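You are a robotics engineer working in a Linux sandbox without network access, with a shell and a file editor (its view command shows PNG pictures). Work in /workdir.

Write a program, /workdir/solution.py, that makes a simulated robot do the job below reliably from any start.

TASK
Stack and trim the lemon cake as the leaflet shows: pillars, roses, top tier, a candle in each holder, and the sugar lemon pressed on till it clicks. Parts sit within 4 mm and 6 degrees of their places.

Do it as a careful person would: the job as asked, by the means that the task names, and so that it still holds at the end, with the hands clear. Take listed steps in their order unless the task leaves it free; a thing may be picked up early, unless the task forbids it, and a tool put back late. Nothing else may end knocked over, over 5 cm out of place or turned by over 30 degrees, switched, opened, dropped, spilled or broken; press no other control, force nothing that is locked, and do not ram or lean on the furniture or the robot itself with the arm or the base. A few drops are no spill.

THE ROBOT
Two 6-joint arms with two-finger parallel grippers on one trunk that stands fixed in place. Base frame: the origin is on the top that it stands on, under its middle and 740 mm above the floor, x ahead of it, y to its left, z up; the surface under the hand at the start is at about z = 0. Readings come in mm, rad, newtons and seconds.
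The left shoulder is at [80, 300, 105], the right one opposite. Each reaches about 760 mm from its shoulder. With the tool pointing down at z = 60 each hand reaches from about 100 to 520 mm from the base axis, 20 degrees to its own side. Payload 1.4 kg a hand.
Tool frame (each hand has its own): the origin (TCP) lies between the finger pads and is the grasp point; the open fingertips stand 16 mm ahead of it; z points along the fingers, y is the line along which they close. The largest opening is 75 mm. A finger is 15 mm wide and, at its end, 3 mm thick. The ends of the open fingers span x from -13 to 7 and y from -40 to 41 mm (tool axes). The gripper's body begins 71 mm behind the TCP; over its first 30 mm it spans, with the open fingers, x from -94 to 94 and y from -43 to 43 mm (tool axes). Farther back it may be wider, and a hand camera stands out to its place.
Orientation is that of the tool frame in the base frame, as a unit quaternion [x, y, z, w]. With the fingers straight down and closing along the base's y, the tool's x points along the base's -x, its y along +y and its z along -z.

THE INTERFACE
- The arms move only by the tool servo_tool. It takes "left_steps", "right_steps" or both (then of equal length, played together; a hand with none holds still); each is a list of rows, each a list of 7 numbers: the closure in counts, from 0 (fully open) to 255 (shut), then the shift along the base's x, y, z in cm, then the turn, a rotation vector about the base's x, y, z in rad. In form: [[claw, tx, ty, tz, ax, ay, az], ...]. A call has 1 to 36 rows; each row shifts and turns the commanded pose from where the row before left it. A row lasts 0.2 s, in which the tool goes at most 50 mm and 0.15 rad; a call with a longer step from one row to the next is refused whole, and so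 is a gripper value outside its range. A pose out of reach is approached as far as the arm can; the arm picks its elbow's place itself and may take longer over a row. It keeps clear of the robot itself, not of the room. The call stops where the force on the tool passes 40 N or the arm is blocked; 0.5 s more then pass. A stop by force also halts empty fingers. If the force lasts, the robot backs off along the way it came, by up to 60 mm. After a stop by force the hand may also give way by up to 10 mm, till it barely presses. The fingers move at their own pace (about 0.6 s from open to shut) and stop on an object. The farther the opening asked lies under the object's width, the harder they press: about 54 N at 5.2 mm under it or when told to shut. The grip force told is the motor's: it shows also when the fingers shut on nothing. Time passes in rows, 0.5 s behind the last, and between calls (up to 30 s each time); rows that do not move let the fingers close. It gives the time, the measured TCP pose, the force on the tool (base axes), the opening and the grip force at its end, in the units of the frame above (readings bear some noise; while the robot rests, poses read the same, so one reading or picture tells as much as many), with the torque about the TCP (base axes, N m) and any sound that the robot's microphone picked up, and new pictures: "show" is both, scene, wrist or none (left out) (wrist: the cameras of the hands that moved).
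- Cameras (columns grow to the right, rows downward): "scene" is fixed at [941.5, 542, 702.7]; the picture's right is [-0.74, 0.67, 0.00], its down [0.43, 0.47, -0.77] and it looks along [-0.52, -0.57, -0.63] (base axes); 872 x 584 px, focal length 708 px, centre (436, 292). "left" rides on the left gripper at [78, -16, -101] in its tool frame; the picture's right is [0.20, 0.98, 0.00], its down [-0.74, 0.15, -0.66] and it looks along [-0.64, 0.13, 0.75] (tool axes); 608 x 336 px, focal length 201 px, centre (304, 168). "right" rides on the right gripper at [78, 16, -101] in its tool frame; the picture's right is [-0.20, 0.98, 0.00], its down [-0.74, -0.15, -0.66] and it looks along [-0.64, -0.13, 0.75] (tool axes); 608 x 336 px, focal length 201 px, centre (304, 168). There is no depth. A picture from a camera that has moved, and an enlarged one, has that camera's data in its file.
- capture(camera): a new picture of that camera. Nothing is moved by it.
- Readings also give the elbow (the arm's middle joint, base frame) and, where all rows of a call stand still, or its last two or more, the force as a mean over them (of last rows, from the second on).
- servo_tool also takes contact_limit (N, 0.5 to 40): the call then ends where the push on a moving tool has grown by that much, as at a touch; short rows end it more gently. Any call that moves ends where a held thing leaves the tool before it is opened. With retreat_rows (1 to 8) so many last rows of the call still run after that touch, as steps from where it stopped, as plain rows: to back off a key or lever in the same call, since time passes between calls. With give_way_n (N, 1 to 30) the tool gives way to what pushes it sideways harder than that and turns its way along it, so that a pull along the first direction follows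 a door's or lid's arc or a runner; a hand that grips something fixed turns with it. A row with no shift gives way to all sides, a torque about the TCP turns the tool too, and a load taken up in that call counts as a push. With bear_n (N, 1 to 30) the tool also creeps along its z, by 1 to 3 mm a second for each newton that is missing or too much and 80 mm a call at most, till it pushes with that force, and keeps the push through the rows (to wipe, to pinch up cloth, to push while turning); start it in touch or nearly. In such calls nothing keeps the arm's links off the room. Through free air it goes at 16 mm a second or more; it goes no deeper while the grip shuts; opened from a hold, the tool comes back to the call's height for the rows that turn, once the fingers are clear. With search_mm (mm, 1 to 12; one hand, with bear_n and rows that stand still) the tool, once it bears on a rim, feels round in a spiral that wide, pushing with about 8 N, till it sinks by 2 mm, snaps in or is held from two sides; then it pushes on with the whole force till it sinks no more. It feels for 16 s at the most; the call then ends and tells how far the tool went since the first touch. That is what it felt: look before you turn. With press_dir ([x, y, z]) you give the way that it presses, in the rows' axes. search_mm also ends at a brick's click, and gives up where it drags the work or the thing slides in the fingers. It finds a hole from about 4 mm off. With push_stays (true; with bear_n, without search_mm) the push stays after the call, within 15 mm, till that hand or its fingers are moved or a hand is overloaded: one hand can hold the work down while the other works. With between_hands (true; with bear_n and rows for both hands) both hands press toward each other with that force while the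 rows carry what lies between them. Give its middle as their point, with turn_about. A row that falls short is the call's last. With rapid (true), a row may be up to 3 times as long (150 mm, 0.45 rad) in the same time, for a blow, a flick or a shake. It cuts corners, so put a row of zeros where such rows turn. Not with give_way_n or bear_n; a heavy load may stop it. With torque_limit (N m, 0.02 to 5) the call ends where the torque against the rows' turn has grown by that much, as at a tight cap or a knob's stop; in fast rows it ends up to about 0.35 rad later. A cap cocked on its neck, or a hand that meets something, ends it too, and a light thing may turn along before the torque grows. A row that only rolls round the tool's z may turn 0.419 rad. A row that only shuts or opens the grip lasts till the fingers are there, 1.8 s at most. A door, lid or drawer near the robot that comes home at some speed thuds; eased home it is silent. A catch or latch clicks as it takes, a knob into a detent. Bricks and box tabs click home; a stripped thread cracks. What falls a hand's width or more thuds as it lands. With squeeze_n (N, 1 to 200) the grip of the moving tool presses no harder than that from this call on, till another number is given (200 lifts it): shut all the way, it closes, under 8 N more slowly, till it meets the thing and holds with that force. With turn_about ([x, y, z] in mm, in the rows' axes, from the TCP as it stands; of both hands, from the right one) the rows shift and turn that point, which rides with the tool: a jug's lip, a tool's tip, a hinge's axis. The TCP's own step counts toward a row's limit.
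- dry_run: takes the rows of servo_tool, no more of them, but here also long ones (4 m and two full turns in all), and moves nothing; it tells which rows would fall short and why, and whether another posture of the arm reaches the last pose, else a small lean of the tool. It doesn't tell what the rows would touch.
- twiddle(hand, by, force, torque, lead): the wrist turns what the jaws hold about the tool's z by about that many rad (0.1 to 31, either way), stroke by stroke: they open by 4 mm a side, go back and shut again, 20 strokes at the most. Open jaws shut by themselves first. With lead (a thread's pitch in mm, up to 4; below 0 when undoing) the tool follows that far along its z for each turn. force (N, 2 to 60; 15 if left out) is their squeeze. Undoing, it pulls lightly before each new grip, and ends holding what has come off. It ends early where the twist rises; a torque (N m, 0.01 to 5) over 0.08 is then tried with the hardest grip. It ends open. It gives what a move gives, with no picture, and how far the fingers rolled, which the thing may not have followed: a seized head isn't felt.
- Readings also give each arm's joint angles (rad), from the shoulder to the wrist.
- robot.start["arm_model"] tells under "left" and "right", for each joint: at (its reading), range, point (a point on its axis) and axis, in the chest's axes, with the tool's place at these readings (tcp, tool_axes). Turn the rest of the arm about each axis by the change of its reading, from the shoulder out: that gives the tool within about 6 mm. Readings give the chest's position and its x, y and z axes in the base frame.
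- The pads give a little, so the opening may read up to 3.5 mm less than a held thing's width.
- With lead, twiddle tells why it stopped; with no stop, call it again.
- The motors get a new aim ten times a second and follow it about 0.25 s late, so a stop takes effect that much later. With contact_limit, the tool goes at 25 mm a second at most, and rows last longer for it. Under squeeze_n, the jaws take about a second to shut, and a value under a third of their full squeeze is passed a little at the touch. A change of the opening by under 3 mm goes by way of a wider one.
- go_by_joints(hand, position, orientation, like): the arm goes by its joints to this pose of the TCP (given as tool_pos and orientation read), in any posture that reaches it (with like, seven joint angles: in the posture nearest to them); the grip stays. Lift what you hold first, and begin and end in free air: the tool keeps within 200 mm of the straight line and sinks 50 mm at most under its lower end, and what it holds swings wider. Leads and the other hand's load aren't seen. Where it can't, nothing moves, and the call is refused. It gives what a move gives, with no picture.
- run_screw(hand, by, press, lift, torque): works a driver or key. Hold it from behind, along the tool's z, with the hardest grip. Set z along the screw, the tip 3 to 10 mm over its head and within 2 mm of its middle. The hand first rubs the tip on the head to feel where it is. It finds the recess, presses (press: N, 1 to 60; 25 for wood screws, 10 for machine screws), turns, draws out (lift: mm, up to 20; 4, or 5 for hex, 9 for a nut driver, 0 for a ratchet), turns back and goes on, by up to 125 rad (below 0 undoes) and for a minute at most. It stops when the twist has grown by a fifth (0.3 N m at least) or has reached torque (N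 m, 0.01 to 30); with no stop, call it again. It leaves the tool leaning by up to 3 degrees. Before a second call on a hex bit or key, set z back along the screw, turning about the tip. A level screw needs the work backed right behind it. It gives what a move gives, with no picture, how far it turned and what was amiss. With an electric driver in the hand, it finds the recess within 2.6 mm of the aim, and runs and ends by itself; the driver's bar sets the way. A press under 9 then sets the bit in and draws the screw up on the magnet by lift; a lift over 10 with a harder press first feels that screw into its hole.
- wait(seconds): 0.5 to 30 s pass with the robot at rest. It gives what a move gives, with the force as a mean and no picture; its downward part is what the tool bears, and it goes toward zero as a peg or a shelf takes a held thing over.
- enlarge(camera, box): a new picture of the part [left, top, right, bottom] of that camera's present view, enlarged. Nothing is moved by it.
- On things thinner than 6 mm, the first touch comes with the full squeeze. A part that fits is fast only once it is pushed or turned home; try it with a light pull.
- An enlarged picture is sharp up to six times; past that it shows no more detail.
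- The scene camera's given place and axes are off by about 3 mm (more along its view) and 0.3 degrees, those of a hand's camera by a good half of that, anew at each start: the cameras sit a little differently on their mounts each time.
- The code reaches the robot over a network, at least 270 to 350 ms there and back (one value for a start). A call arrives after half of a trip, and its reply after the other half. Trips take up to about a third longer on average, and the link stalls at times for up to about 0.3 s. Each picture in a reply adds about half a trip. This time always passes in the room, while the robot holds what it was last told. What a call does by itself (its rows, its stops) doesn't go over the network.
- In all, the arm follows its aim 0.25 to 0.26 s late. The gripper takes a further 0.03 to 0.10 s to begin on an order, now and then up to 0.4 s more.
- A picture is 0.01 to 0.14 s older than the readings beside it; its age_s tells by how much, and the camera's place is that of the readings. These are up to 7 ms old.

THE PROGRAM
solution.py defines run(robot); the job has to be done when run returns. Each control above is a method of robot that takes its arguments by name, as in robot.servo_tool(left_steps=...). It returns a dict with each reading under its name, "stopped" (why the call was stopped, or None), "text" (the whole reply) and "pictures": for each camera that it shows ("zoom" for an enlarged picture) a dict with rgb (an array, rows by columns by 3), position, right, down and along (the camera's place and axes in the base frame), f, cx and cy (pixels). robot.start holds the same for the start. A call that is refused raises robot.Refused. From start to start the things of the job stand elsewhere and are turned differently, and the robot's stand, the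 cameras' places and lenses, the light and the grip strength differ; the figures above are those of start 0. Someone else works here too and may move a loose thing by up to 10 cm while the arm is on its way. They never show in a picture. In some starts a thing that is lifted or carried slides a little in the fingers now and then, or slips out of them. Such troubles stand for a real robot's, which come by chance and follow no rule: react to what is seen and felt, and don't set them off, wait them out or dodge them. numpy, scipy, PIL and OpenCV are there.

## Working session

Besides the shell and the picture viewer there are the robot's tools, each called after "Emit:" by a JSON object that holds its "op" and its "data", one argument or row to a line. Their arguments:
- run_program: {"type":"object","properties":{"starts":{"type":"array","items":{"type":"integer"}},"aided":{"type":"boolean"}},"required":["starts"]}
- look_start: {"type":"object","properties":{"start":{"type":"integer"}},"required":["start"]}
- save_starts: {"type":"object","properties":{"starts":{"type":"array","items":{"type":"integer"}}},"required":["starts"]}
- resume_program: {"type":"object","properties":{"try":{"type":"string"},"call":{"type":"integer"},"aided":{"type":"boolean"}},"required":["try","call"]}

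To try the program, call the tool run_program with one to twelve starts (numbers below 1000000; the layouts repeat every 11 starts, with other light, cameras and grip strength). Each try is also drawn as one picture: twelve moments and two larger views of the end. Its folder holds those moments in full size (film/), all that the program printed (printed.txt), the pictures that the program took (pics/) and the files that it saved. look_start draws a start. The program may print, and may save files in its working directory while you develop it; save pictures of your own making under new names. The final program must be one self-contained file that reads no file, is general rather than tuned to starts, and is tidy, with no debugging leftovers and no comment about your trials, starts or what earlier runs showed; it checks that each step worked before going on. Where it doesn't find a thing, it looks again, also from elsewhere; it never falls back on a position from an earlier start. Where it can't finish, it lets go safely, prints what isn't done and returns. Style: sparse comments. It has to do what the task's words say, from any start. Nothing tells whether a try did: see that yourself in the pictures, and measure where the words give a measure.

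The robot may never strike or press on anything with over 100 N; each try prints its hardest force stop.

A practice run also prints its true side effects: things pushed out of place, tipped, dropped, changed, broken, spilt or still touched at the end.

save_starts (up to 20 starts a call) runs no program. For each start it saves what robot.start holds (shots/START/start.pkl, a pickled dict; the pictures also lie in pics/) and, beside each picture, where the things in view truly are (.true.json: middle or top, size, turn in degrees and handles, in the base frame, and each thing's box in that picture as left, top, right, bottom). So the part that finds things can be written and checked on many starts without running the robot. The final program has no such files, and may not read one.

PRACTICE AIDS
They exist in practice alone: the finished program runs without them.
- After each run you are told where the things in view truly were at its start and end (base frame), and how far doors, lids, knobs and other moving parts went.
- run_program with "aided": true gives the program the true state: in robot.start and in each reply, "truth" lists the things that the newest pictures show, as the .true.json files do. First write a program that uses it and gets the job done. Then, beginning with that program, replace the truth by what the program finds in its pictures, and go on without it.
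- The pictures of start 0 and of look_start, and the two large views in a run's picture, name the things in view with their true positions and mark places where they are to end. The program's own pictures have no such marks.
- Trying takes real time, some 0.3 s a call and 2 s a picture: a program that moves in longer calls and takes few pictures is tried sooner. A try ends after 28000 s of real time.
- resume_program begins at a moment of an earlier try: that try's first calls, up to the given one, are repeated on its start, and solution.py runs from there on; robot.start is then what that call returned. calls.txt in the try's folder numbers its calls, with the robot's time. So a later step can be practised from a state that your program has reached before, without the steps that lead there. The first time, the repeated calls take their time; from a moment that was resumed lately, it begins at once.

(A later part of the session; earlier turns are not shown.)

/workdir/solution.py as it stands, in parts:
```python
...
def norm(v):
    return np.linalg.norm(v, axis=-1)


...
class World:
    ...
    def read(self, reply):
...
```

Emit:
{"op": "run_program", "data": {
  "starts": [88,89,90,91,92,93,94,96,97,98,106]
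}}

```text
start 88: the program ran to its end; ended at 1305 s after 753 calls; force stops 0; side effects: none; picture: runs/035_start88/film.png
truly, at the start (base frame, mm): bottom cake tier middle [467.0, -14.0, 33.0], turned 82.0 degrees; cake pillar middle [444.0, -275.0, 49.0], turned 97.0 degrees; cake pillar middle [438.0, -220.0, 49.0], turned 97.0 degrees; cake pillar middle [385.0, -282.0, 49.0], turned 97.0 degrees; cake pillar middle [378.0, -228.0, 49.0], turned 97.0 degrees; sugar rose middle [509.0, 185.0, 25.0], turned 85.0 degrees; sugar rose middle [515.0, 255.0, 25.0], turned 85.0 degrees; sugar rose middle [521.0, 325.0, 25.0], turned 85.0 degrees; sugar rose middle [460.0, 190.0, 25.0], turned 85.0 degrees; sugar rose middle [465.0, 259.0, 25.0], turned 85.0 degrees; sugar rose middle [471.0, 329.0, 25.0], turned 85.0 degrees; top cake tier middle [467.0, -378.0, 82.0], turned 97.0 degrees; candle holder middle [406.0, 182.0, 22.0], turned 85.0 degrees; cake candle middle [356.0, 186.0, 38.0], turned 85.0 degrees; candle holder middle [410.0, 236.0, 22.0], turned 85.0 degrees; cake candle middle [361.0, 241.0, 38.0], turned 85.0 degrees
truly, at the end (base frame, mm): bottom cake tier middle [467.0, -14.0, 33.0], turned 82.0 degrees; cake pillar middle [444.0, 18.0, 79.0], turned -135.0 degrees; cake pillar middle [492.0, -46.0, 79.0], turned -178.0 degrees; cake pillar middle [500.0, 10.0, 79.0], turned -133.0 degrees; sugar rose middle [477.0, 55.0, 66.0], turned 65.0 degrees; sugar rose middle [412.0, 30.0, 66.0], turned 71.0 degrees; sugar rose middle [532.0, 12.0, 66.0], turned -13.0 degrees; sugar rose middle [458.0, -83.0, 66.0], turned 84.0 degrees; sugar rose middle [403.0, -40.0, 66.0], turned 89.0 degrees; sugar rose middle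 [523.0, -57.0, 66.0], turned 115.0 degrees; top cake tier middle [468.0, -14.0, 159.0], turned 172.0 degrees; candle holder middle [464.0, -49.0, 164.0], turned -5.0 degrees; cake candle middle [502.0, -20.0, 200.0], turned 112.0 degrees; candle holder middle [473.0, 19.0, 164.0], turned 107.0 degrees; cake candle middle [435.0, -11.0, 200.0], turned 125.0 degrees; candle holder middle [435.0, -11.0, 164.0], turned 103.0 degrees

start 89: the program ran to its end; ended at 1185 s after 724 calls; force stops 0; side effects: none; picture: runs/035_start89/film.png
truly, at the start (base frame, mm): bottom cake tier middle [501.0, 70.0, 33.0], turned 79.0 degrees; cake pillar middle [448.0, -232.0, 49.0], turned 92.0 degrees; cake pillar middle [446.0, -177.0, 49.0], turned 92.0 degrees; cake pillar middle [388.0, -234.0, 49.0], turned 92.0 degrees; cake pillar middle [386.0, -179.0, 49.0], turned 92.0 degrees; sugar rose middle [514.0, 294.0, 25.0], turned 81.0 degrees; sugar rose middle [525.0, 363.0, 25.0], turned 81.0 degrees; sugar rose middle [537.0, 432.0, 25.0], turned 81.0 degrees; sugar rose middle [465.0, 302.0, 25.0], turned 81.0 degrees; sugar rose middle [476.0, 371.0, 25.0], turned 81.0 degrees; sugar rose middle [487.0, 440.0, 25.0], turned 81.0 degrees; top cake tier middle [461.0, -337.0, 82.0], turned 92.0 degrees; candle holder middle [410.0, 299.0, 22.0], turned 81.0 degrees; cake candle middle [361.0, 307.0, 38.0], turned 81.0 degrees; candle holder middle [419.0, 353.0, 22.0], turned 81.0 degrees; cake candle middle [370.0, 361.0, 38.0], turned 81.0 degrees
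truly, at the end (base frame, mm): bottom cake tier middle [502.0, 70.0, 33.0], turned 79.0 degrees; cake pillar middle [480.0, 104.0, 79.0], turned 108.0 degrees; cake pillar middle [524.0, 37.0, 79.0], turned -172.0 degrees; cake pillar middle [535.0, 92.0, 79.0], turned 132.0 degrees; sugar rose middle [568.0, 93.0, 66.0], turned 60.0 degrees; sugar rose middle [449.0, 116.0, 66.0], turned 40.0 degrees; sugar rose middle [516.0, 138.0, 66.0], turned 41.0 degrees; sugar rose middle [554.0, 24.0, 66.0], turned 119.0 degrees; sugar rose middle [436.0, 48.0, 66.0], turned 63.0 degrees; top cake tier middle [502.0, 70.0, 159.0], turned -101.0 degrees; candle holder middle [468.0, 76.0, 164.0], turned 1.0 degrees; cake candle middle [468.0, 76.0, 200.0], turned 127.0 degrees; candle holder middle [496.0, 36.0, 164.0], turned -3.0 degrees; cake candle middle [496.0, 36.0, 200.0], turned -31.0 degrees; candle holder middle [509.0, 103.0, 164.0], turned -3.0 degrees; cake candle middle [509.0, 103.0, 200.0], turned 94.0 degrees

start 90: the program ran to its end; ended at 1052 s after 642 calls; force stops 0; side effects: none; picture: runs/035_start90/film.png
truly, at the start (base frame, mm): bottom cake tier middle [397.0, 141.0, 33.0], turned 87.0 degrees; cake pillar middle [400.0, -131.0, 49.0], turned 105.0 degrees; cake pillar middle [386.0, -78.0, 49.0], turned 105.0 degrees; cake pillar middle [342.0, -146.0, 49.0], turned 105.0 degrees; cake pillar middle [328.0, -93.0, 49.0], turned 105.0 degrees; sugar rose middle [467.0, 341.0, 25.0], turned 80.0 degrees; sugar rose middle [479.0, 410.0, 25.0], turned 80.0 degrees; sugar rose middle [491.0, 479.0, 25.0], turned 80.0 degrees; sugar rose middle [418.0, 349.0, 25.0], turned 80.0 degrees; sugar rose middle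 [430.0, 418.0, 25.0], turned 80.0 degrees; sugar rose middle [441.0, 487.0, 25.0], turned 80.0 degrees; top cake tier middle [437.0, -230.0, 82.0], turned 105.0 degrees; candle holder middle [364.0, 346.0, 22.0], turned 80.0 degrees; cake candle middle [314.0, 354.0, 38.0], turned 80.0 degrees; candle holder middle [373.0, 400.0, 22.0], turned 80.0 degrees; cake candle middle [323.0, 408.0, 38.0], turned 80.0 degrees
truly, at the end (base frame, mm): bottom cake tier middle [397.0, 141.0, 33.0], turned 87.0 degrees; cake pillar middle [424.0, 111.0, 79.0], turned -174.0 degrees; cake pillar middle [367.0, 114.0, 79.0], turned 104.0 degrees; sugar rose middle [338.0, 179.0, 66.0], turned 64.0 degrees; sugar rose middle [459.0, 173.0, 66.0], turned 76.0 degrees; sugar rose middle [394.0, 71.0, 66.0], turned 9.0 degrees; sugar rose middle [401.0, 211.0, 66.0], turned 45.0 degrees; sugar rose middle [335.0, 109.0, 66.0], turned 74.0 degrees; sugar rose middle [456.0, 103.0, 66.0], turned 45.0 degrees; top cake tier middle [397.0, 141.0, 159.0], turned 87.0 degrees; candle holder middle [363.0, 143.0, 164.0], turned 135.0 degrees; cake candle middle [363.0, 143.0, 200.0], turned 101.0 degrees; candle holder middle [395.0, 106.0, 164.0], turned 107.0 degrees; cake candle middle [396.0, 106.0, 200.0], turned 102.0 degrees; candle holder middle [431.0, 139.0, 164.0], turned 46.0 degrees; cake candle middle [399.0, 175.0, 200.0], turned 83.0 degrees

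start 91: the program ran to its end; ended at 1153 s after 705 calls; force stops 0; side effects: none; picture: runs/035_start91/film.png
truly, at the start (base frame, mm): bottom cake tier middle [474.0, -37.0, 33.0], turned 63.0 degrees; cake pillar middle [424.0, -320.0, 49.0], turned 82.0 degrees; cake pillar middle [432.0, -266.0, 49.0], turned 82.0 degrees; cake pillar middle [365.0, -312.0, 49.0], turned 82.0 degrees; cake pillar middle [372.0, -257.0, 49.0], turned 82.0 degrees; sugar rose middle [520.0, 182.0, 25.0], turned 82.0 degrees; sugar rose middle [529.0, 251.0, 25.0], turned 82.0 degrees; sugar rose middle [539.0, 321.0, 25.0], turned 82.0 degrees; sugar rose middle [470.0, 189.0, 25.0], turned 82.0 degrees; sugar rose middle [480.0, 258.0, 25.0], turned 82.0 degrees; sugar rose middle [490.0, 328.0, 25.0], turned 82.0 degrees; top cake tier middle [419.0, -426.0, 82.0], turned 82.0 degrees; candle holder middle [416.0, 184.0, 22.0], turned 82.0 degrees; cake candle middle [366.0, 191.0, 38.0], turned 82.0 degrees; candle holder middle [424.0, 238.0, 22.0], turned 82.0 degrees; cake candle middle [374.0, 245.0, 38.0], turned 82.0 degrees
truly, at the end (base frame, mm): bottom cake tier middle [474.0, -37.0, 33.0], turned 63.0 degrees; cake pillar middle [487.0, -75.0, 79.0], turned -146.0 degrees; cake pillar middle [513.0, -24.0, 79.0], turned 166.0 degrees; sugar rose middle [512.0, -96.0, 66.0], turned 27.0 degrees; sugar rose middle [436.0, 22.0, 66.0], turned 49.0 degrees; sugar rose middle [404.0, -41.0, 66.0], turned 40.0 degrees; sugar rose middle [544.0, -33.0, 66.0], turned 80.0 degrees; sugar rose middle [505.0, 26.0, 66.0], turned 35.0 degrees; sugar rose middle [443.0, -100.0, 66.0], turned -3.0 degrees; top cake tier middle [475.0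, -37.0, 159.0], turned 63.0 degrees; candle holder middle [506.0, -53.0, 164.0], turned 125.0 degrees; cake candle middle [491.0, -7.0, 200.0], turned 2.0 degrees; candle holder middle [491.0, -7.0, 164.0], turned 0.0 degrees; cake candle middle [445.0, -22.0, 200.0], turned -13.0 degrees; candle holder middle [460.0, -68.0, 164.0], turned -17.0 degrees; cake candle middle [461.0, -68.0, 200.0], turned -25.0 degrees

start 92: the program ran to its end; ended at 1305 s after 745 calls; force stops 0; side effects: none; picture: runs/035_start92/film.png
truly, at the start (base frame, mm): bottom cake tier middle [489.0, -43.0, 33.0], turned 73.0 degrees; cake pillar middle [427.0, -294.0, 49.0], turned 101.0 degrees; cake pillar middle [417.0, -240.0, 49.0], turned 101.0 degrees; cake pillar middle [368.0, -306.0, 49.0], turned 101.0 degrees; cake pillar middle [358.0, -252.0, 49.0], turned 101.0 degrees; sugar rose middle [539.0, 196.0, 25.0], turned 101.0 degrees; sugar rose middle [526.0, 265.0, 25.0], turned 101.0 degrees; sugar rose middle [513.0, 334.0, 25.0], turned 101.0 degrees; sugar rose middle [490.0, 187.0, 25.0], turned 101.0 degrees; sugar rose middle [477.0, 256.0, 25.0], turned 101.0 degrees; sugar rose middle [464.0, 325.0, 25.0], turned 101.0 degrees; top cake tier middle [456.0, -396.0, 82.0], turned 101.0 degrees; candle holder middle [440.0, 165.0, 22.0], turned 101.0 degrees; cake candle middle [391.0, 156.0, 38.0], turned 101.0 degrees; candle holder middle [430.0, 219.0, 22.0], turned 101.0 degrees; cake candle middle [380.0, 210.0, 38.0], turned 101.0 degrees
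truly, at the end (base frame, mm): bottom cake tier middle [489.0, -43.0, 33.0], turned 73.0 degrees; cake pillar middle [525.0, -24.0, 79.0], turned -130.0 degrees; cake pillar middle [508.0, -78.0, 79.0], turned -160.0 degrees; cake pillar middle [471.0, -7.0, 79.0], turned 65.0 degrees; sugar rose middle [442.0, 9.0, 66.0], turned 77.0 degrees; sugar rose middle [469.0, -109.0, 66.0], turned 107.0 degrees; sugar rose middle [510.0, 24.0, 66.0], turned 75.0 degrees; sugar rose middle [558.0, -27.0, 66.0], turned 157.0 degrees; sugar rose middle [537.0, -94.0, 66.0], turned -177.0 degrees; top cake tier middle [490.0, -42.0, 159.0], turned 162.0 degrees; candle holder middle [522.0, -52.0, 164.0], turned 116.0 degrees; cake candle middle [481.0, -75.0, 200.0], turned -5.0 degrees; candle holder middle [458.0, -32.0, 164.0], turned 97.0 degrees; cake candle middle [522.0, -52.0, 200.0], turned 1.0 degrees; candle holder middle [480.0, -75.0, 164.0], turned 94.0 degrees; cake candle middle [501.0, -9.0, 200.0], turned 135.0 degrees

start 93: the program ran to its end; ended at 1388 s after 866 calls; force stops 0; side effects: none; picture: runs/035_start93/film.png
truly, at the start (base frame, mm): bottom cake tier middle [487.0, -89.0, 33.0], turned 75.0 degrees; cake pillar middle [461.0, -340.0, 49.0], turned 92.0 degrees; cake pillar middle [459.0, -285.0, 49.0], turned 92.0 degrees; cake pillar middle [401.0, -343.0, 49.0], turned 92.0 degrees; cake pillar middle [399.0, -288.0, 49.0], turned 92.0 degrees; sugar rose middle [517.0, 211.0, 25.0], turned 77.0 degrees; sugar rose middle [532.0, 279.0, 25.0], turned 77.0 degrees; sugar rose middle [548.0, 347.0, 25.0], turned 77.0 degrees; sugar rose middle [468.0, 222.0, 25.0], turned 77.0 degrees; sugar rose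 middle [484.0, 290.0, 25.0], turned 77.0 degrees; sugar rose middle [499.0, 358.0, 25.0], turned 77.0 degrees; top cake tier middle [475.0, -445.0, 82.0], turned 92.0 degrees; candle holder middle [414.0, 221.0, 22.0], turned 77.0 degrees; cake candle middle [365.0, 232.0, 38.0], turned 77.0 degrees; candle holder middle [426.0, 275.0, 22.0], turned 77.0 degrees; cake candle middle [377.0, 286.0, 38.0], turned 77.0 degrees
truly, at the end (base frame, mm): bottom cake tier middle [488.0, -88.0, 33.0], turned 75.0 degrees; cake pillar middle [523.0, -68.0, 79.0], turned 151.0 degrees; cake pillar middle [508.0, -123.0, 79.0], turned 79.0 degrees; cake pillar middle [453.0, -109.0, 79.0], turned 48.0 degrees; sugar rose middle [537.0, -137.0, 66.0], turned 117.0 degrees; sugar rose middle [438.0, -40.0, 66.0], turned -13.0 degrees; sugar rose middle [421.0, -107.0, 66.0], turned 80.0 degrees; sugar rose middle [470.0, -156.0, 66.0], turned 39.0 degrees; sugar rose middle [555.0, -70.0, 66.0], turned -31.0 degrees; sugar rose middle [506.0, -21.0, 66.0], turned 17.0 degrees; top cake tier middle [487.0, -89.0, 159.0], turned 165.0 degrees; candle holder middle [520.0, -98.0, 164.0], turned -4.0 degrees; cake candle middle [455.0, -81.0, 200.0], turned 79.0 degrees; candle holder middle [496.0, -56.0, 164.0], turned -34.0 degrees; cake candle middle [496.0, -57.0, 200.0], turned 88.0 degrees; candle holder middle [455.0, -81.0, 164.0], turned 71.0 degrees

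start 94: the program ran to its end; ended at 1164 s after 687 calls; force stops 0; side effects: none; picture: runs/035_start94/film.png
truly, at the start (base frame, mm): bottom cake tier middle [446.0, -28.0, 33.0], turned 94.0 degrees; cake pillar middle [432.0, -276.0, 49.0], turned 93.0 degrees; cake pillar middle [430.0, -221.0, 49.0], turned 93.0 degrees; cake pillar middle [372.0, -279.0, 49.0], turned 93.0 degrees; cake pillar middle [370.0, -224.0, 49.0], turned 93.0 degrees; sugar rose middle [546.0, 187.0, 25.0], turned 100.0 degrees; sugar rose middle [533.0, 256.0, 25.0], turned 100.0 degrees; sugar rose middle [520.0, 325.0, 25.0], turned 100.0 degrees; sugar rose middle [496.0, 178.0, 25.0], turned 100.0 degrees; sugar rose middle [484.0, 247.0, 25.0], turned 100.0 degrees; sugar rose middle [471.0, 315.0, 25.0], turned 100.0 degrees; top cake tier middle [447.0, -381.0, 82.0], turned 93.0 degrees; candle holder middle [447.0, 156.0, 22.0], turned 100.0 degrees; cake candle middle [397.0, 147.0, 38.0], turned 100.0 degrees; candle holder middle [437.0, 210.0, 22.0], turned 100.0 degrees; cake candle middle [387.0, 201.0, 38.0], turned 100.0 degrees
truly, at the end (base frame, mm): bottom cake tier middle [446.0, -28.0, 33.0], turned 94.0 degrees; cake pillar middle [416.0, -2.0, 79.0], turned -177.0 degrees; cake pillar middle [476.0, -54.0, 79.0], turned -179.0 degrees; cake pillar middle [472.0, 3.0, 79.0], turned -152.0 degrees; sugar rose middle [441.0, 42.0, 66.0], turned 81.0 degrees; sugar rose middle [451.0, -98.0, 66.0], turned 94.0 degrees; sugar rose middle [504.0, 12.0, 66.0], turned 35.0 degrees; sugar rose middle [388.0, -67.0, 66.0], turned 94.0 degrees; sugar rose middle [383.0, 3.0, 66.0], turned 104.0 degrees; sugar rose middle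 [509.0, -58.0, 66.0], turned 10.0 degrees; top cake tier middle [447.0, -28.0, 159.0], turned -176.0 degrees; candle holder middle [445.0, 6.0, 164.0], turned 101.0 degrees; cake candle middle [480.0, -26.0, 200.0], turned 139.0 degrees; candle holder middle [412.0, -31.0, 164.0], turned 103.0 degrees; cake candle middle [449.0, -63.0, 200.0], turned 133.0 degrees; candle holder middle [449.0, -62.0, 164.0], turned 174.0 degrees

start 96: the program ran to its end; ended at 1326 s after 825 calls; force stops 0; side effects: none; picture: runs/035_start96/film.png
truly, at the start (base frame, mm): bottom cake tier middle [466.0, -78.0, 33.0], turned 83.0 degrees; cake pillar middle [448.0, -336.0, 49.0], turned 88.0 degrees; cake pillar middle [450.0, -281.0, 49.0], turned 88.0 degrees; cake pillar middle [388.0, -334.0, 49.0], turned 88.0 degrees; cake pillar middle [390.0, -279.0, 49.0], turned 88.0 degrees; sugar rose middle [541.0, 171.0, 25.0], turned 94.0 degrees; sugar rose middle [537.0, 241.0, 25.0], turned 94.0 degrees; sugar rose middle [533.0, 311.0, 25.0], turned 94.0 degrees; sugar rose middle [491.0, 168.0, 25.0], turned 94.0 degrees; sugar rose middle [487.0, 238.0, 25.0], turned 94.0 degrees; sugar rose middle [483.0, 308.0, 25.0], turned 94.0 degrees; top cake tier middle [455.0, -441.0, 82.0], turned 88.0 degrees; candle holder middle [439.0, 153.0, 22.0], turned 94.0 degrees; cake candle middle [389.0, 150.0, 38.0], turned 94.0 degrees; candle holder middle [436.0, 208.0, 22.0], turned 94.0 degrees; cake candle middle [386.0, 204.0, 38.0], turned 94.0 degrees
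truly, at the end (base frame, mm): bottom cake tier middle [466.0, -78.0, 33.0], turned 83.0 degrees; cake pillar middle [497.0, -54.0, 79.0], turned 81.0 degrees; cake pillar middle [491.0, -110.0, 79.0], turned 90.0 degrees; cake pillar middle [434.0, -103.0, 79.0], turned 74.0 degrees; sugar rose middle [475.0, -8.0, 66.0], turned 65.0 degrees; sugar rose middle [409.0, -35.0, 66.0], turned 75.0 degrees; sugar rose middle [402.0, -106.0, 66.0], turned 56.0 degrees; sugar rose middle [458.0, -147.0, 66.0], turned 94.0 degrees; sugar rose middle [530.0, -50.0, 66.0], turned -15.0 degrees; sugar rose middle [522.0, -119.0, 66.0], turned 56.0 degrees; top cake tier middle [466.0, -79.0, 159.0], turned 173.0 degrees; candle holder middle [462.0, -113.0, 164.0], turned 56.0 degrees; cake candle middle [462.0, -113.0, 200.0], turned 91.0 degrees; candle holder middle [471.0, -45.0, 164.0], turned 79.0 degrees; cake candle middle [471.0, -45.0, 200.0], turned 103.0 degrees; candle holder middle [433.0, -75.0, 164.0], turned 134.0 degrees

start 97: the program ran to its end; ended at 1182 s after 709 calls; force stops 0; side effects: none; picture: runs/035_start97/film.png
truly, at the start (base frame, mm): bottom cake tier middle [475.0, -15.0, 33.0], turned 108.0 degrees; cake pillar middle [452.0, -324.0, 49.0], turned 94.0 degrees; cake pillar middle [449.0, -269.0, 49.0], turned 94.0 degrees; cake pillar middle [392.0, -328.0, 49.0], turned 94.0 degrees; cake pillar middle [389.0, -273.0, 49.0], turned 94.0 degrees; sugar rose middle [517.0, 220.0, 25.0], turned 77.0 degrees; sugar rose middle [532.0, 288.0, 25.0], turned 77.0 degrees; sugar rose middle [548.0, 357.0, 25.0], turned 77.0 degrees; sugar rose middle [468.0, 231.0, 25.0], turned 77.0 degrees; sugar rose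 middle [484.0, 300.0, 25.0], turned 77.0 degrees; sugar rose middle [499.0, 368.0, 25.0], turned 77.0 degrees; top cake tier middle [469.0, -428.0, 82.0], turned 94.0 degrees; candle holder middle [414.0, 231.0, 22.0], turned 77.0 degrees; cake candle middle [365.0, 242.0, 38.0], turned 77.0 degrees; candle holder middle [426.0, 285.0, 22.0], turned 77.0 degrees; cake candle middle [377.0, 296.0, 38.0], turned 77.0 degrees
truly, at the end (base frame, mm): bottom cake tier middle [476.0, -15.0, 33.0], turned 108.0 degrees; cake pillar middle [512.0, -33.0, 79.0], turned 128.0 degrees; cake pillar middle [458.0, -50.0, 79.0], turned 65.0 degrees; sugar rose middle [523.0, 37.0, 66.0], turned -37.0 degrees; sugar rose middle [407.0, -1.0, 66.0], turned 18.0 degrees; sugar rose middle [498.0, -81.0, 66.0], turned 72.0 degrees; sugar rose middle [544.0, -29.0, 66.0], turned -25.0 degrees; sugar rose middle [429.0, -67.0, 66.0], turned 62.0 degrees; sugar rose middle [454.0, 51.0, 66.0], turned 34.0 degrees; top cake tier middle [477.0, -14.0, 159.0], turned 108.0 degrees; candle holder middle [487.0, -46.0, 164.0], turned -54.0 degrees; cake candle middle [444.0, -25.0, 200.0], turned -29.0 degrees; candle holder middle [444.0, -25.0, 164.0], turned -44.0 degrees; cake candle middle [465.0, 18.0, 200.0], turned -40.0 degrees; candle holder middle [465.0, 18.0, 164.0], turned 49.0 degrees; cake candle middle [486.0, -46.0, 200.0], turned 66.0 degrees

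start 98: the program ran to its end; ended at 1014 s after 598 calls; force stops 0; side effects: none; picture: runs/035_start98/film.png
truly, at the start (base frame, mm): bottom cake tier middle [408.0, 66.0, 33.0], turned 86.0 degrees; cake pillar middle [420.0, -182.0, 49.0], turned 98.0 degrees; cake pillar middle [413.0, -127.0, 49.0], turned 98.0 degrees; cake pillar middle [361.0, -189.0, 49.0], turned 98.0 degrees; cake pillar middle [354.0, -135.0, 49.0], turned 98.0 degrees; sugar rose middle [534.0, 266.0, 25.0], turned 86.0 degrees; sugar rose middle [539.0, 335.0, 25.0], turned 86.0 degrees; sugar rose middle [544.0, 405.0, 25.0], turned 86.0 degrees; sugar rose middle [484.0, 269.0, 25.0], turned 86.0 degrees; sugar rose middle [489.0, 339.0, 25.0], turned 86.0 degrees; sugar rose middle [494.0, 409.0, 25.0], turned 86.0 degrees; top cake tier middle [444.0, -284.0, 82.0], turned 98.0 degrees; candle holder middle [430.0, 261.0, 22.0], turned 86.0 degrees; cake candle middle [380.0, 265.0, 38.0], turned 86.0 degrees; candle holder middle [434.0, 316.0, 22.0], turned 86.0 degrees; cake candle middle [384.0, 320.0, 38.0], turned 86.0 degrees
truly, at the end (base frame, mm): bottom cake tier middle [408.0, 66.0, 33.0], turned 86.0 degrees; cake pillar middle [435.0, 36.0, 79.0], turned 89.0 degrees; cake pillar middle [382.0, 97.0, 79.0], turned 71.0 degrees; cake pillar middle [439.0, 93.0, 79.0], turned 86.0 degrees; sugar rose middle [467.0, 27.0, 66.0], turned 50.0 degrees; sugar rose middle [413.0, 136.0, 66.0], turned 50.0 degrees; sugar rose middle [350.0, 105.0, 66.0], turned 55.0 degrees; sugar rose middle [345.0, 35.0, 66.0], turned 97.0 degrees; sugar rose middle [404.0, -4.0, 66.0], turned 19.0 degrees; sugar rose middle [471.0, 97.0, 66.0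], turned 76.0 degrees; top cake tier middle [408.0, 67.0, 159.0], turned 86.0 degrees; candle holder middle [411.0, 101.0, 164.0], turned 71.0 degrees; cake candle middle [375.0, 68.0, 200.0], turned -5.0 degrees; candle holder middle [407.0, 32.0, 164.0], turned 24.0 degrees; cake candle middle [411.0, 101.0, 200.0], turned -8.0 degrees; candle holder middle [375.0, 68.0, 164.0], turned 39.0 degrees

start 106: the program ran to its end; ended at 1431 s after 844 calls; force stops 0; side effects: none; picture: runs/035_start106/film.png
truly, at the start (base frame, mm): bottom cake tier middle [491.0, -42.0, 33.0], turned 97.0 degrees; cake pillar middle [457.0, -304.0, 49.0], turned 117.0 degrees; cake pillar middle [431.0, -255.0, 49.0], turned 117.0 degrees; cake pillar middle [403.0, -332.0, 49.0], turned 117.0 degrees; cake pillar middle [378.0, -283.0, 49.0], turned 117.0 degrees; sugar rose middle [549.0, 169.0, 25.0], turned 99.0 degrees; sugar rose middle [538.0, 238.0, 25.0], turned 99.0 degrees; sugar rose middle [527.0, 307.0, 25.0], turned 99.0 degrees; sugar rose middle [499.0, 161.0, 25.0], turned 99.0 degrees; sugar rose middle [488.0, 230.0, 25.0], turned 99.0 degrees; sugar rose middle [477.0, 299.0, 25.0], turned 99.0 degrees; top cake tier middle [513.0, -393.0, 82.0], turned 117.0 degrees; candle holder middle [449.0, 140.0, 22.0], turned 99.0 degrees; cake candle middle [399.0, 133.0, 38.0], turned 99.0 degrees; candle holder middle [440.0, 195.0, 22.0], turned 99.0 degrees; cake candle middle [391.0, 187.0, 38.0], turned 99.0 degrees
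truly, at the end (base frame, mm): bottom cake tier middle [492.0, -42.0, 33.0], turned 97.0 degrees; cake pillar middle [516.0, -11.0, 79.0], turned 139.0 degrees; cake pillar middle [523.0, -67.0, 79.0], turned 126.0 degrees; cake pillar middle [460.0, -17.0, 79.0], turned 103.0 degrees; sugar rose middle [427.0, -15.0, 66.0], turned 87.0 degrees; sugar rose middle [483.0, 27.0, 66.0], turned 133.0 degrees; sugar rose middle [548.0, 0.0, 66.0], turned 47.0 degrees; sugar rose middle [435.0, -85.0, 66.0], turned 94.0 degrees; sugar rose middle [557.0, -69.0, 66.0], turned 56.0 degrees; top cake tier middle [492.0, -42.0, 159.0], turned -173.0 degrees; candle holder middle [487.0, -9.0, 164.0], turned 54.0 degrees; cake candle middle [458.0, -47.0, 200.0], turned 128.0 degrees; candle holder middle [458.0, -47.0, 164.0], turned 47.0 degrees; cake candle middle [487.0, -9.0, 200.0], turned 13.0 degrees; candle holder middle [496.0, -76.0, 164.0], turned 140.0 degrees; cake candle middle [525.0, -38.0, 200.0], turned 27.0 degrees
```

```bash
cd /workdir && md5sum solution.py /tmp/solution_035.py runs/035_start88/solution.py; cat runs/035_*/printed.txt | wc -c; python - <<'E'
import glob,cv2,numpy as np
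ims=[]
for n in (88,89,90,91,92,93,94,96,97,98,106):
    fs=sorted(glob.glob(f'runs/035_start{n}/pics/*_zoom.png'),key=lambda f:int(f.split('/')[-1].split('_')[0]))
    last=open(f'runs/035_start{n}/calls.txt').read().strip().split('\n')[-1]
    print(n,fs[-1].split('/')[-1],'| last call:',last)
    im=cv2.imread(fs[-1]); h,w=im.shape[:2]; im=im[:,(w-h)//2:(w+h)//2]; im=cv2.resize(im,(470,470),interpolation=cv2.INTER_AREA); cv2.putText(im,str(n),(6,24),0,.8,(0,0,255),2); ims.append(im)
ims.append(np.zeros_like(ims[0]))
cv2.imwrite('v/a.png',np.vstack([np.hstack(ims[k:k+4]) for k in (0,4,8)]))
E
python - <<'E'
import numpy as np
# true end states as reported: cake (x,y,turn), tier (x,y,turn), pillars, roses, holders, candles
D={88:((467,-14,82),(468,-14,172),[(444,18),(492,-46),(500,10)],[(477,55),(412,30),(532,12),(458,-83),(403,-40),(523,-57)],[(464,-49),(473,19),(435,-11)],[(502,-20),(435,-11)]),
89:((502,70,79),(502,70,-101),[(480,104),(524,37),(535,92)],[(568,93),(449,116),(516,138),(554,24),(436,48)],[(468,76),(496,36),(509,103)],[(468,76),(496,36),(509,103)]),
90:((397,141,87),(397,141,87),[(424,111),(367,114)],[(338,179),(459,173),(394,71),(401,211),(335,109),(456,103)],[(363,143),(395,106),(431,139)],[(363,143),(396,106),(399,175)]),
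91:((474,-37,63),(475,-37,63),[(487,-75),(513,-24)],[(512,-96),(436,22),(404,-41),(544,-33),(505,26),(443,-100)],[(506,-53),(491,-7),(460,-68)],[(491,-7),(445,-22),(461,-68)]),
92:((489,-43,73),(490,-42,162),[(525,-24),(508,-78),(471,-7)],[(442,9),(469,-109),(510,24),(558,-27),(537,-94)],[(522,-52),(458,-32),(480,-75)],[(481,-75),(522,-52),(501,-9)]),
93:((488,-88,75),(487,-89,165),[(523,-68),(508,-123),(453,-109)],[(537,-137),(438,-40),(421,-107),(470,-156),(555,-70),(506,-21)],[(520,-98),(496,-56),(455,-81)],[(455,-81),(496,-57)]),
94:((446,-28,94),(447,-28,-176),[(416,-2),(476,-54),(472,3)],[(441,42),(451,-98),(504,12),(388,-67),(383,3),(509,-58)],[(445,6),(412,-31),(449,-62)],[(480,-26),(449,-63)]),
96:((466,-78,83),(466,-79,173),[(497,-54),(491,-110),(434,-103)],[(475,-8),(409,-35),(402,-106),(458,-147),(530,-50),(522,-119)],[(462,-113),(471,-45),(433,-75)],[(462,-113),(471,-45)]),
97:((476,-15,108),(477,-14,108),[(512,-33),(458,-50)],[(523,37),(407,-1),(498,-81),(544,-29),(429,-67),(454,51)],[(487,-46),(444,-25),(465,18)],[(444,-25),(465,18),(486,-46)]),
98:((408,66,86),(408,67,86),[(435,36),(382,97),(439,93)],[(467,27),(413,136),(350,105),(345,35),(404,-4),(471,97)],[(411,101),(407,32),(375,68)],[(375,68),(411,101)]),
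106:((492,-42,97),(492,-42,-173),[(516,-11),(523,-67),(460,-17)],[(427,-15),(483,27),(548,0),(435,-85),(557,-69)],[(487,-9),(458,-47),(496,-76)],[(458,-47),(487,-9),(525,-38)])}
for n,(c,t,*G) in D.items():
    def ring(r,k,a): u=np.radians(c[2]+a+360/k*np.arange(k)); return np.c_[c[0]+r*np.cos(u),c[1]+r*np.sin(u)]
    off=[max(np.linalg.norm(R-p,axis=1).min() for p in g) for g,R in zip(G,(ring(40,4,45),ring(70,6,0),ring(34,4,0),ring(34,4,0)))]
    print(n,'pillar %.1f rose %.1f holder %.1f candle %.1f'%tuple(off),'tier %.1f mm %d deg'%(np.hypot(t[0]-c[0],t[1]-c[1]),(t[2]-c[2]+45)%90-45))
E
```

```text
623ceb0ec7521756ce3e7044f25cd3a0  solution.py
623ceb0ec7521756ce3e7044f25cd3a0  /tmp/solution_035.py
623ceb0ec7521756ce3e7044f25cd3a0  runs/035_start88/solution.py
0
88 789_zoom.png | last call: 753 1304.8 s enlarge
89 759_zoom.png | last call: 724 1184.6 s enlarge
90 676_zoom.png | last call: 642 1052.0 s enlarge
91 743_zoom.png | last call: 705 1152.8 s enlarge
92 781_zoom.png | last call: 745 1304.6 s enlarge
93 901_zoom.png | last call: 866 1387.7 s enlarge
94 721_zoom.png | last call: 687 1163.6 s enlarge
96 860_zoom.png | last call: 825 1326.0 s enlarge
97 745_zoom.png | last call: 709 1182.1 s enlarge
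98 633_zoom.png | last call: 598 1014.0 s enlarge
106 879_zoom.png | last call: 844 1431.1 s enlarge
88 pillar 1.1 rose 0.9 holder 2.4 candle 2.4 tier 1.0 mm 0 deg
89 pillar 0.9 rose 1.0 holder 0.8 candle 0.8 tier 0.0 mm 0 deg
90 pillar 0.4 rose 0.7 holder 1.1 candle 1.3 tier 0.0 mm 0 deg
91 pillar 1.2 rose 1.0 holder 1.8 candle 2.5 tier 1.0 mm 0 deg
92 pillar 1.0 rose 1.1 holder 1.8 candle 2.5 tier 1.4 mm -1 deg
93 pillar 1.1 rose 1.6 holder 1.8 candle 2.0 tier 1.4 mm 0 deg
94 pillar 0.8 rose 0.9 holder 1.4 candle 1.3 tier 1.0 mm 0 deg
96 pillar 0.8 rose 1.4 holder 1.4 candle 1.3 tier 1.0 mm 0 deg
97 pillar 0.7 rose 0.8 holder 1.4 candle 1.4 tier 1.4 mm 0 deg
98 pillar 1.1 rose 1.0 holder 1.4 candle 1.3 tier 1.0 mm 0 deg
106 pillar 0.8 rose 1.4 holder 1.1 candle 1.1 tier 0.0 mm 0 deg
```

View /workdir/v/a.png

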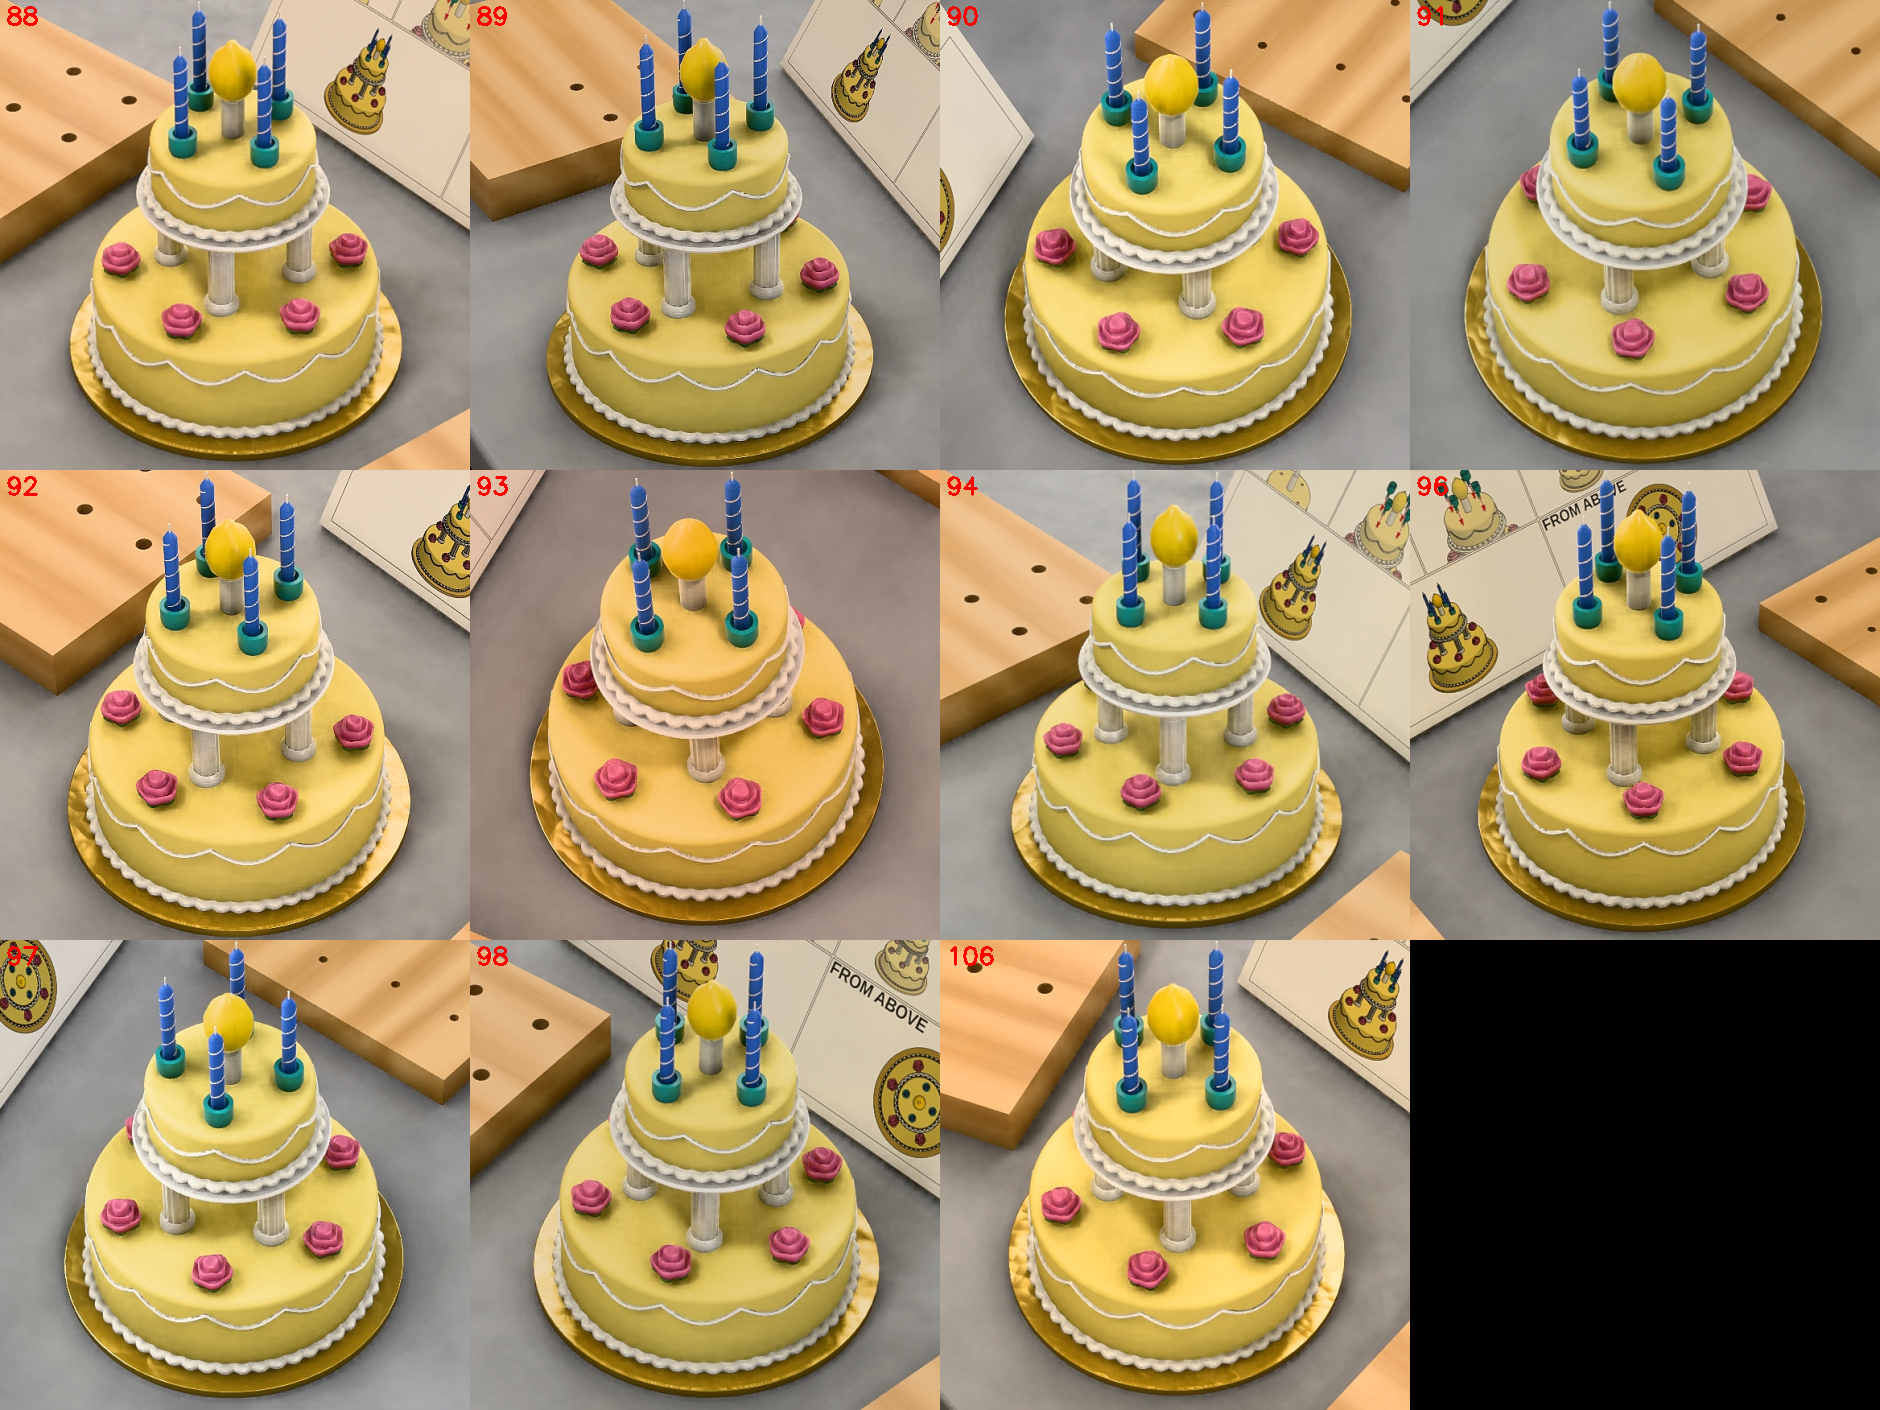

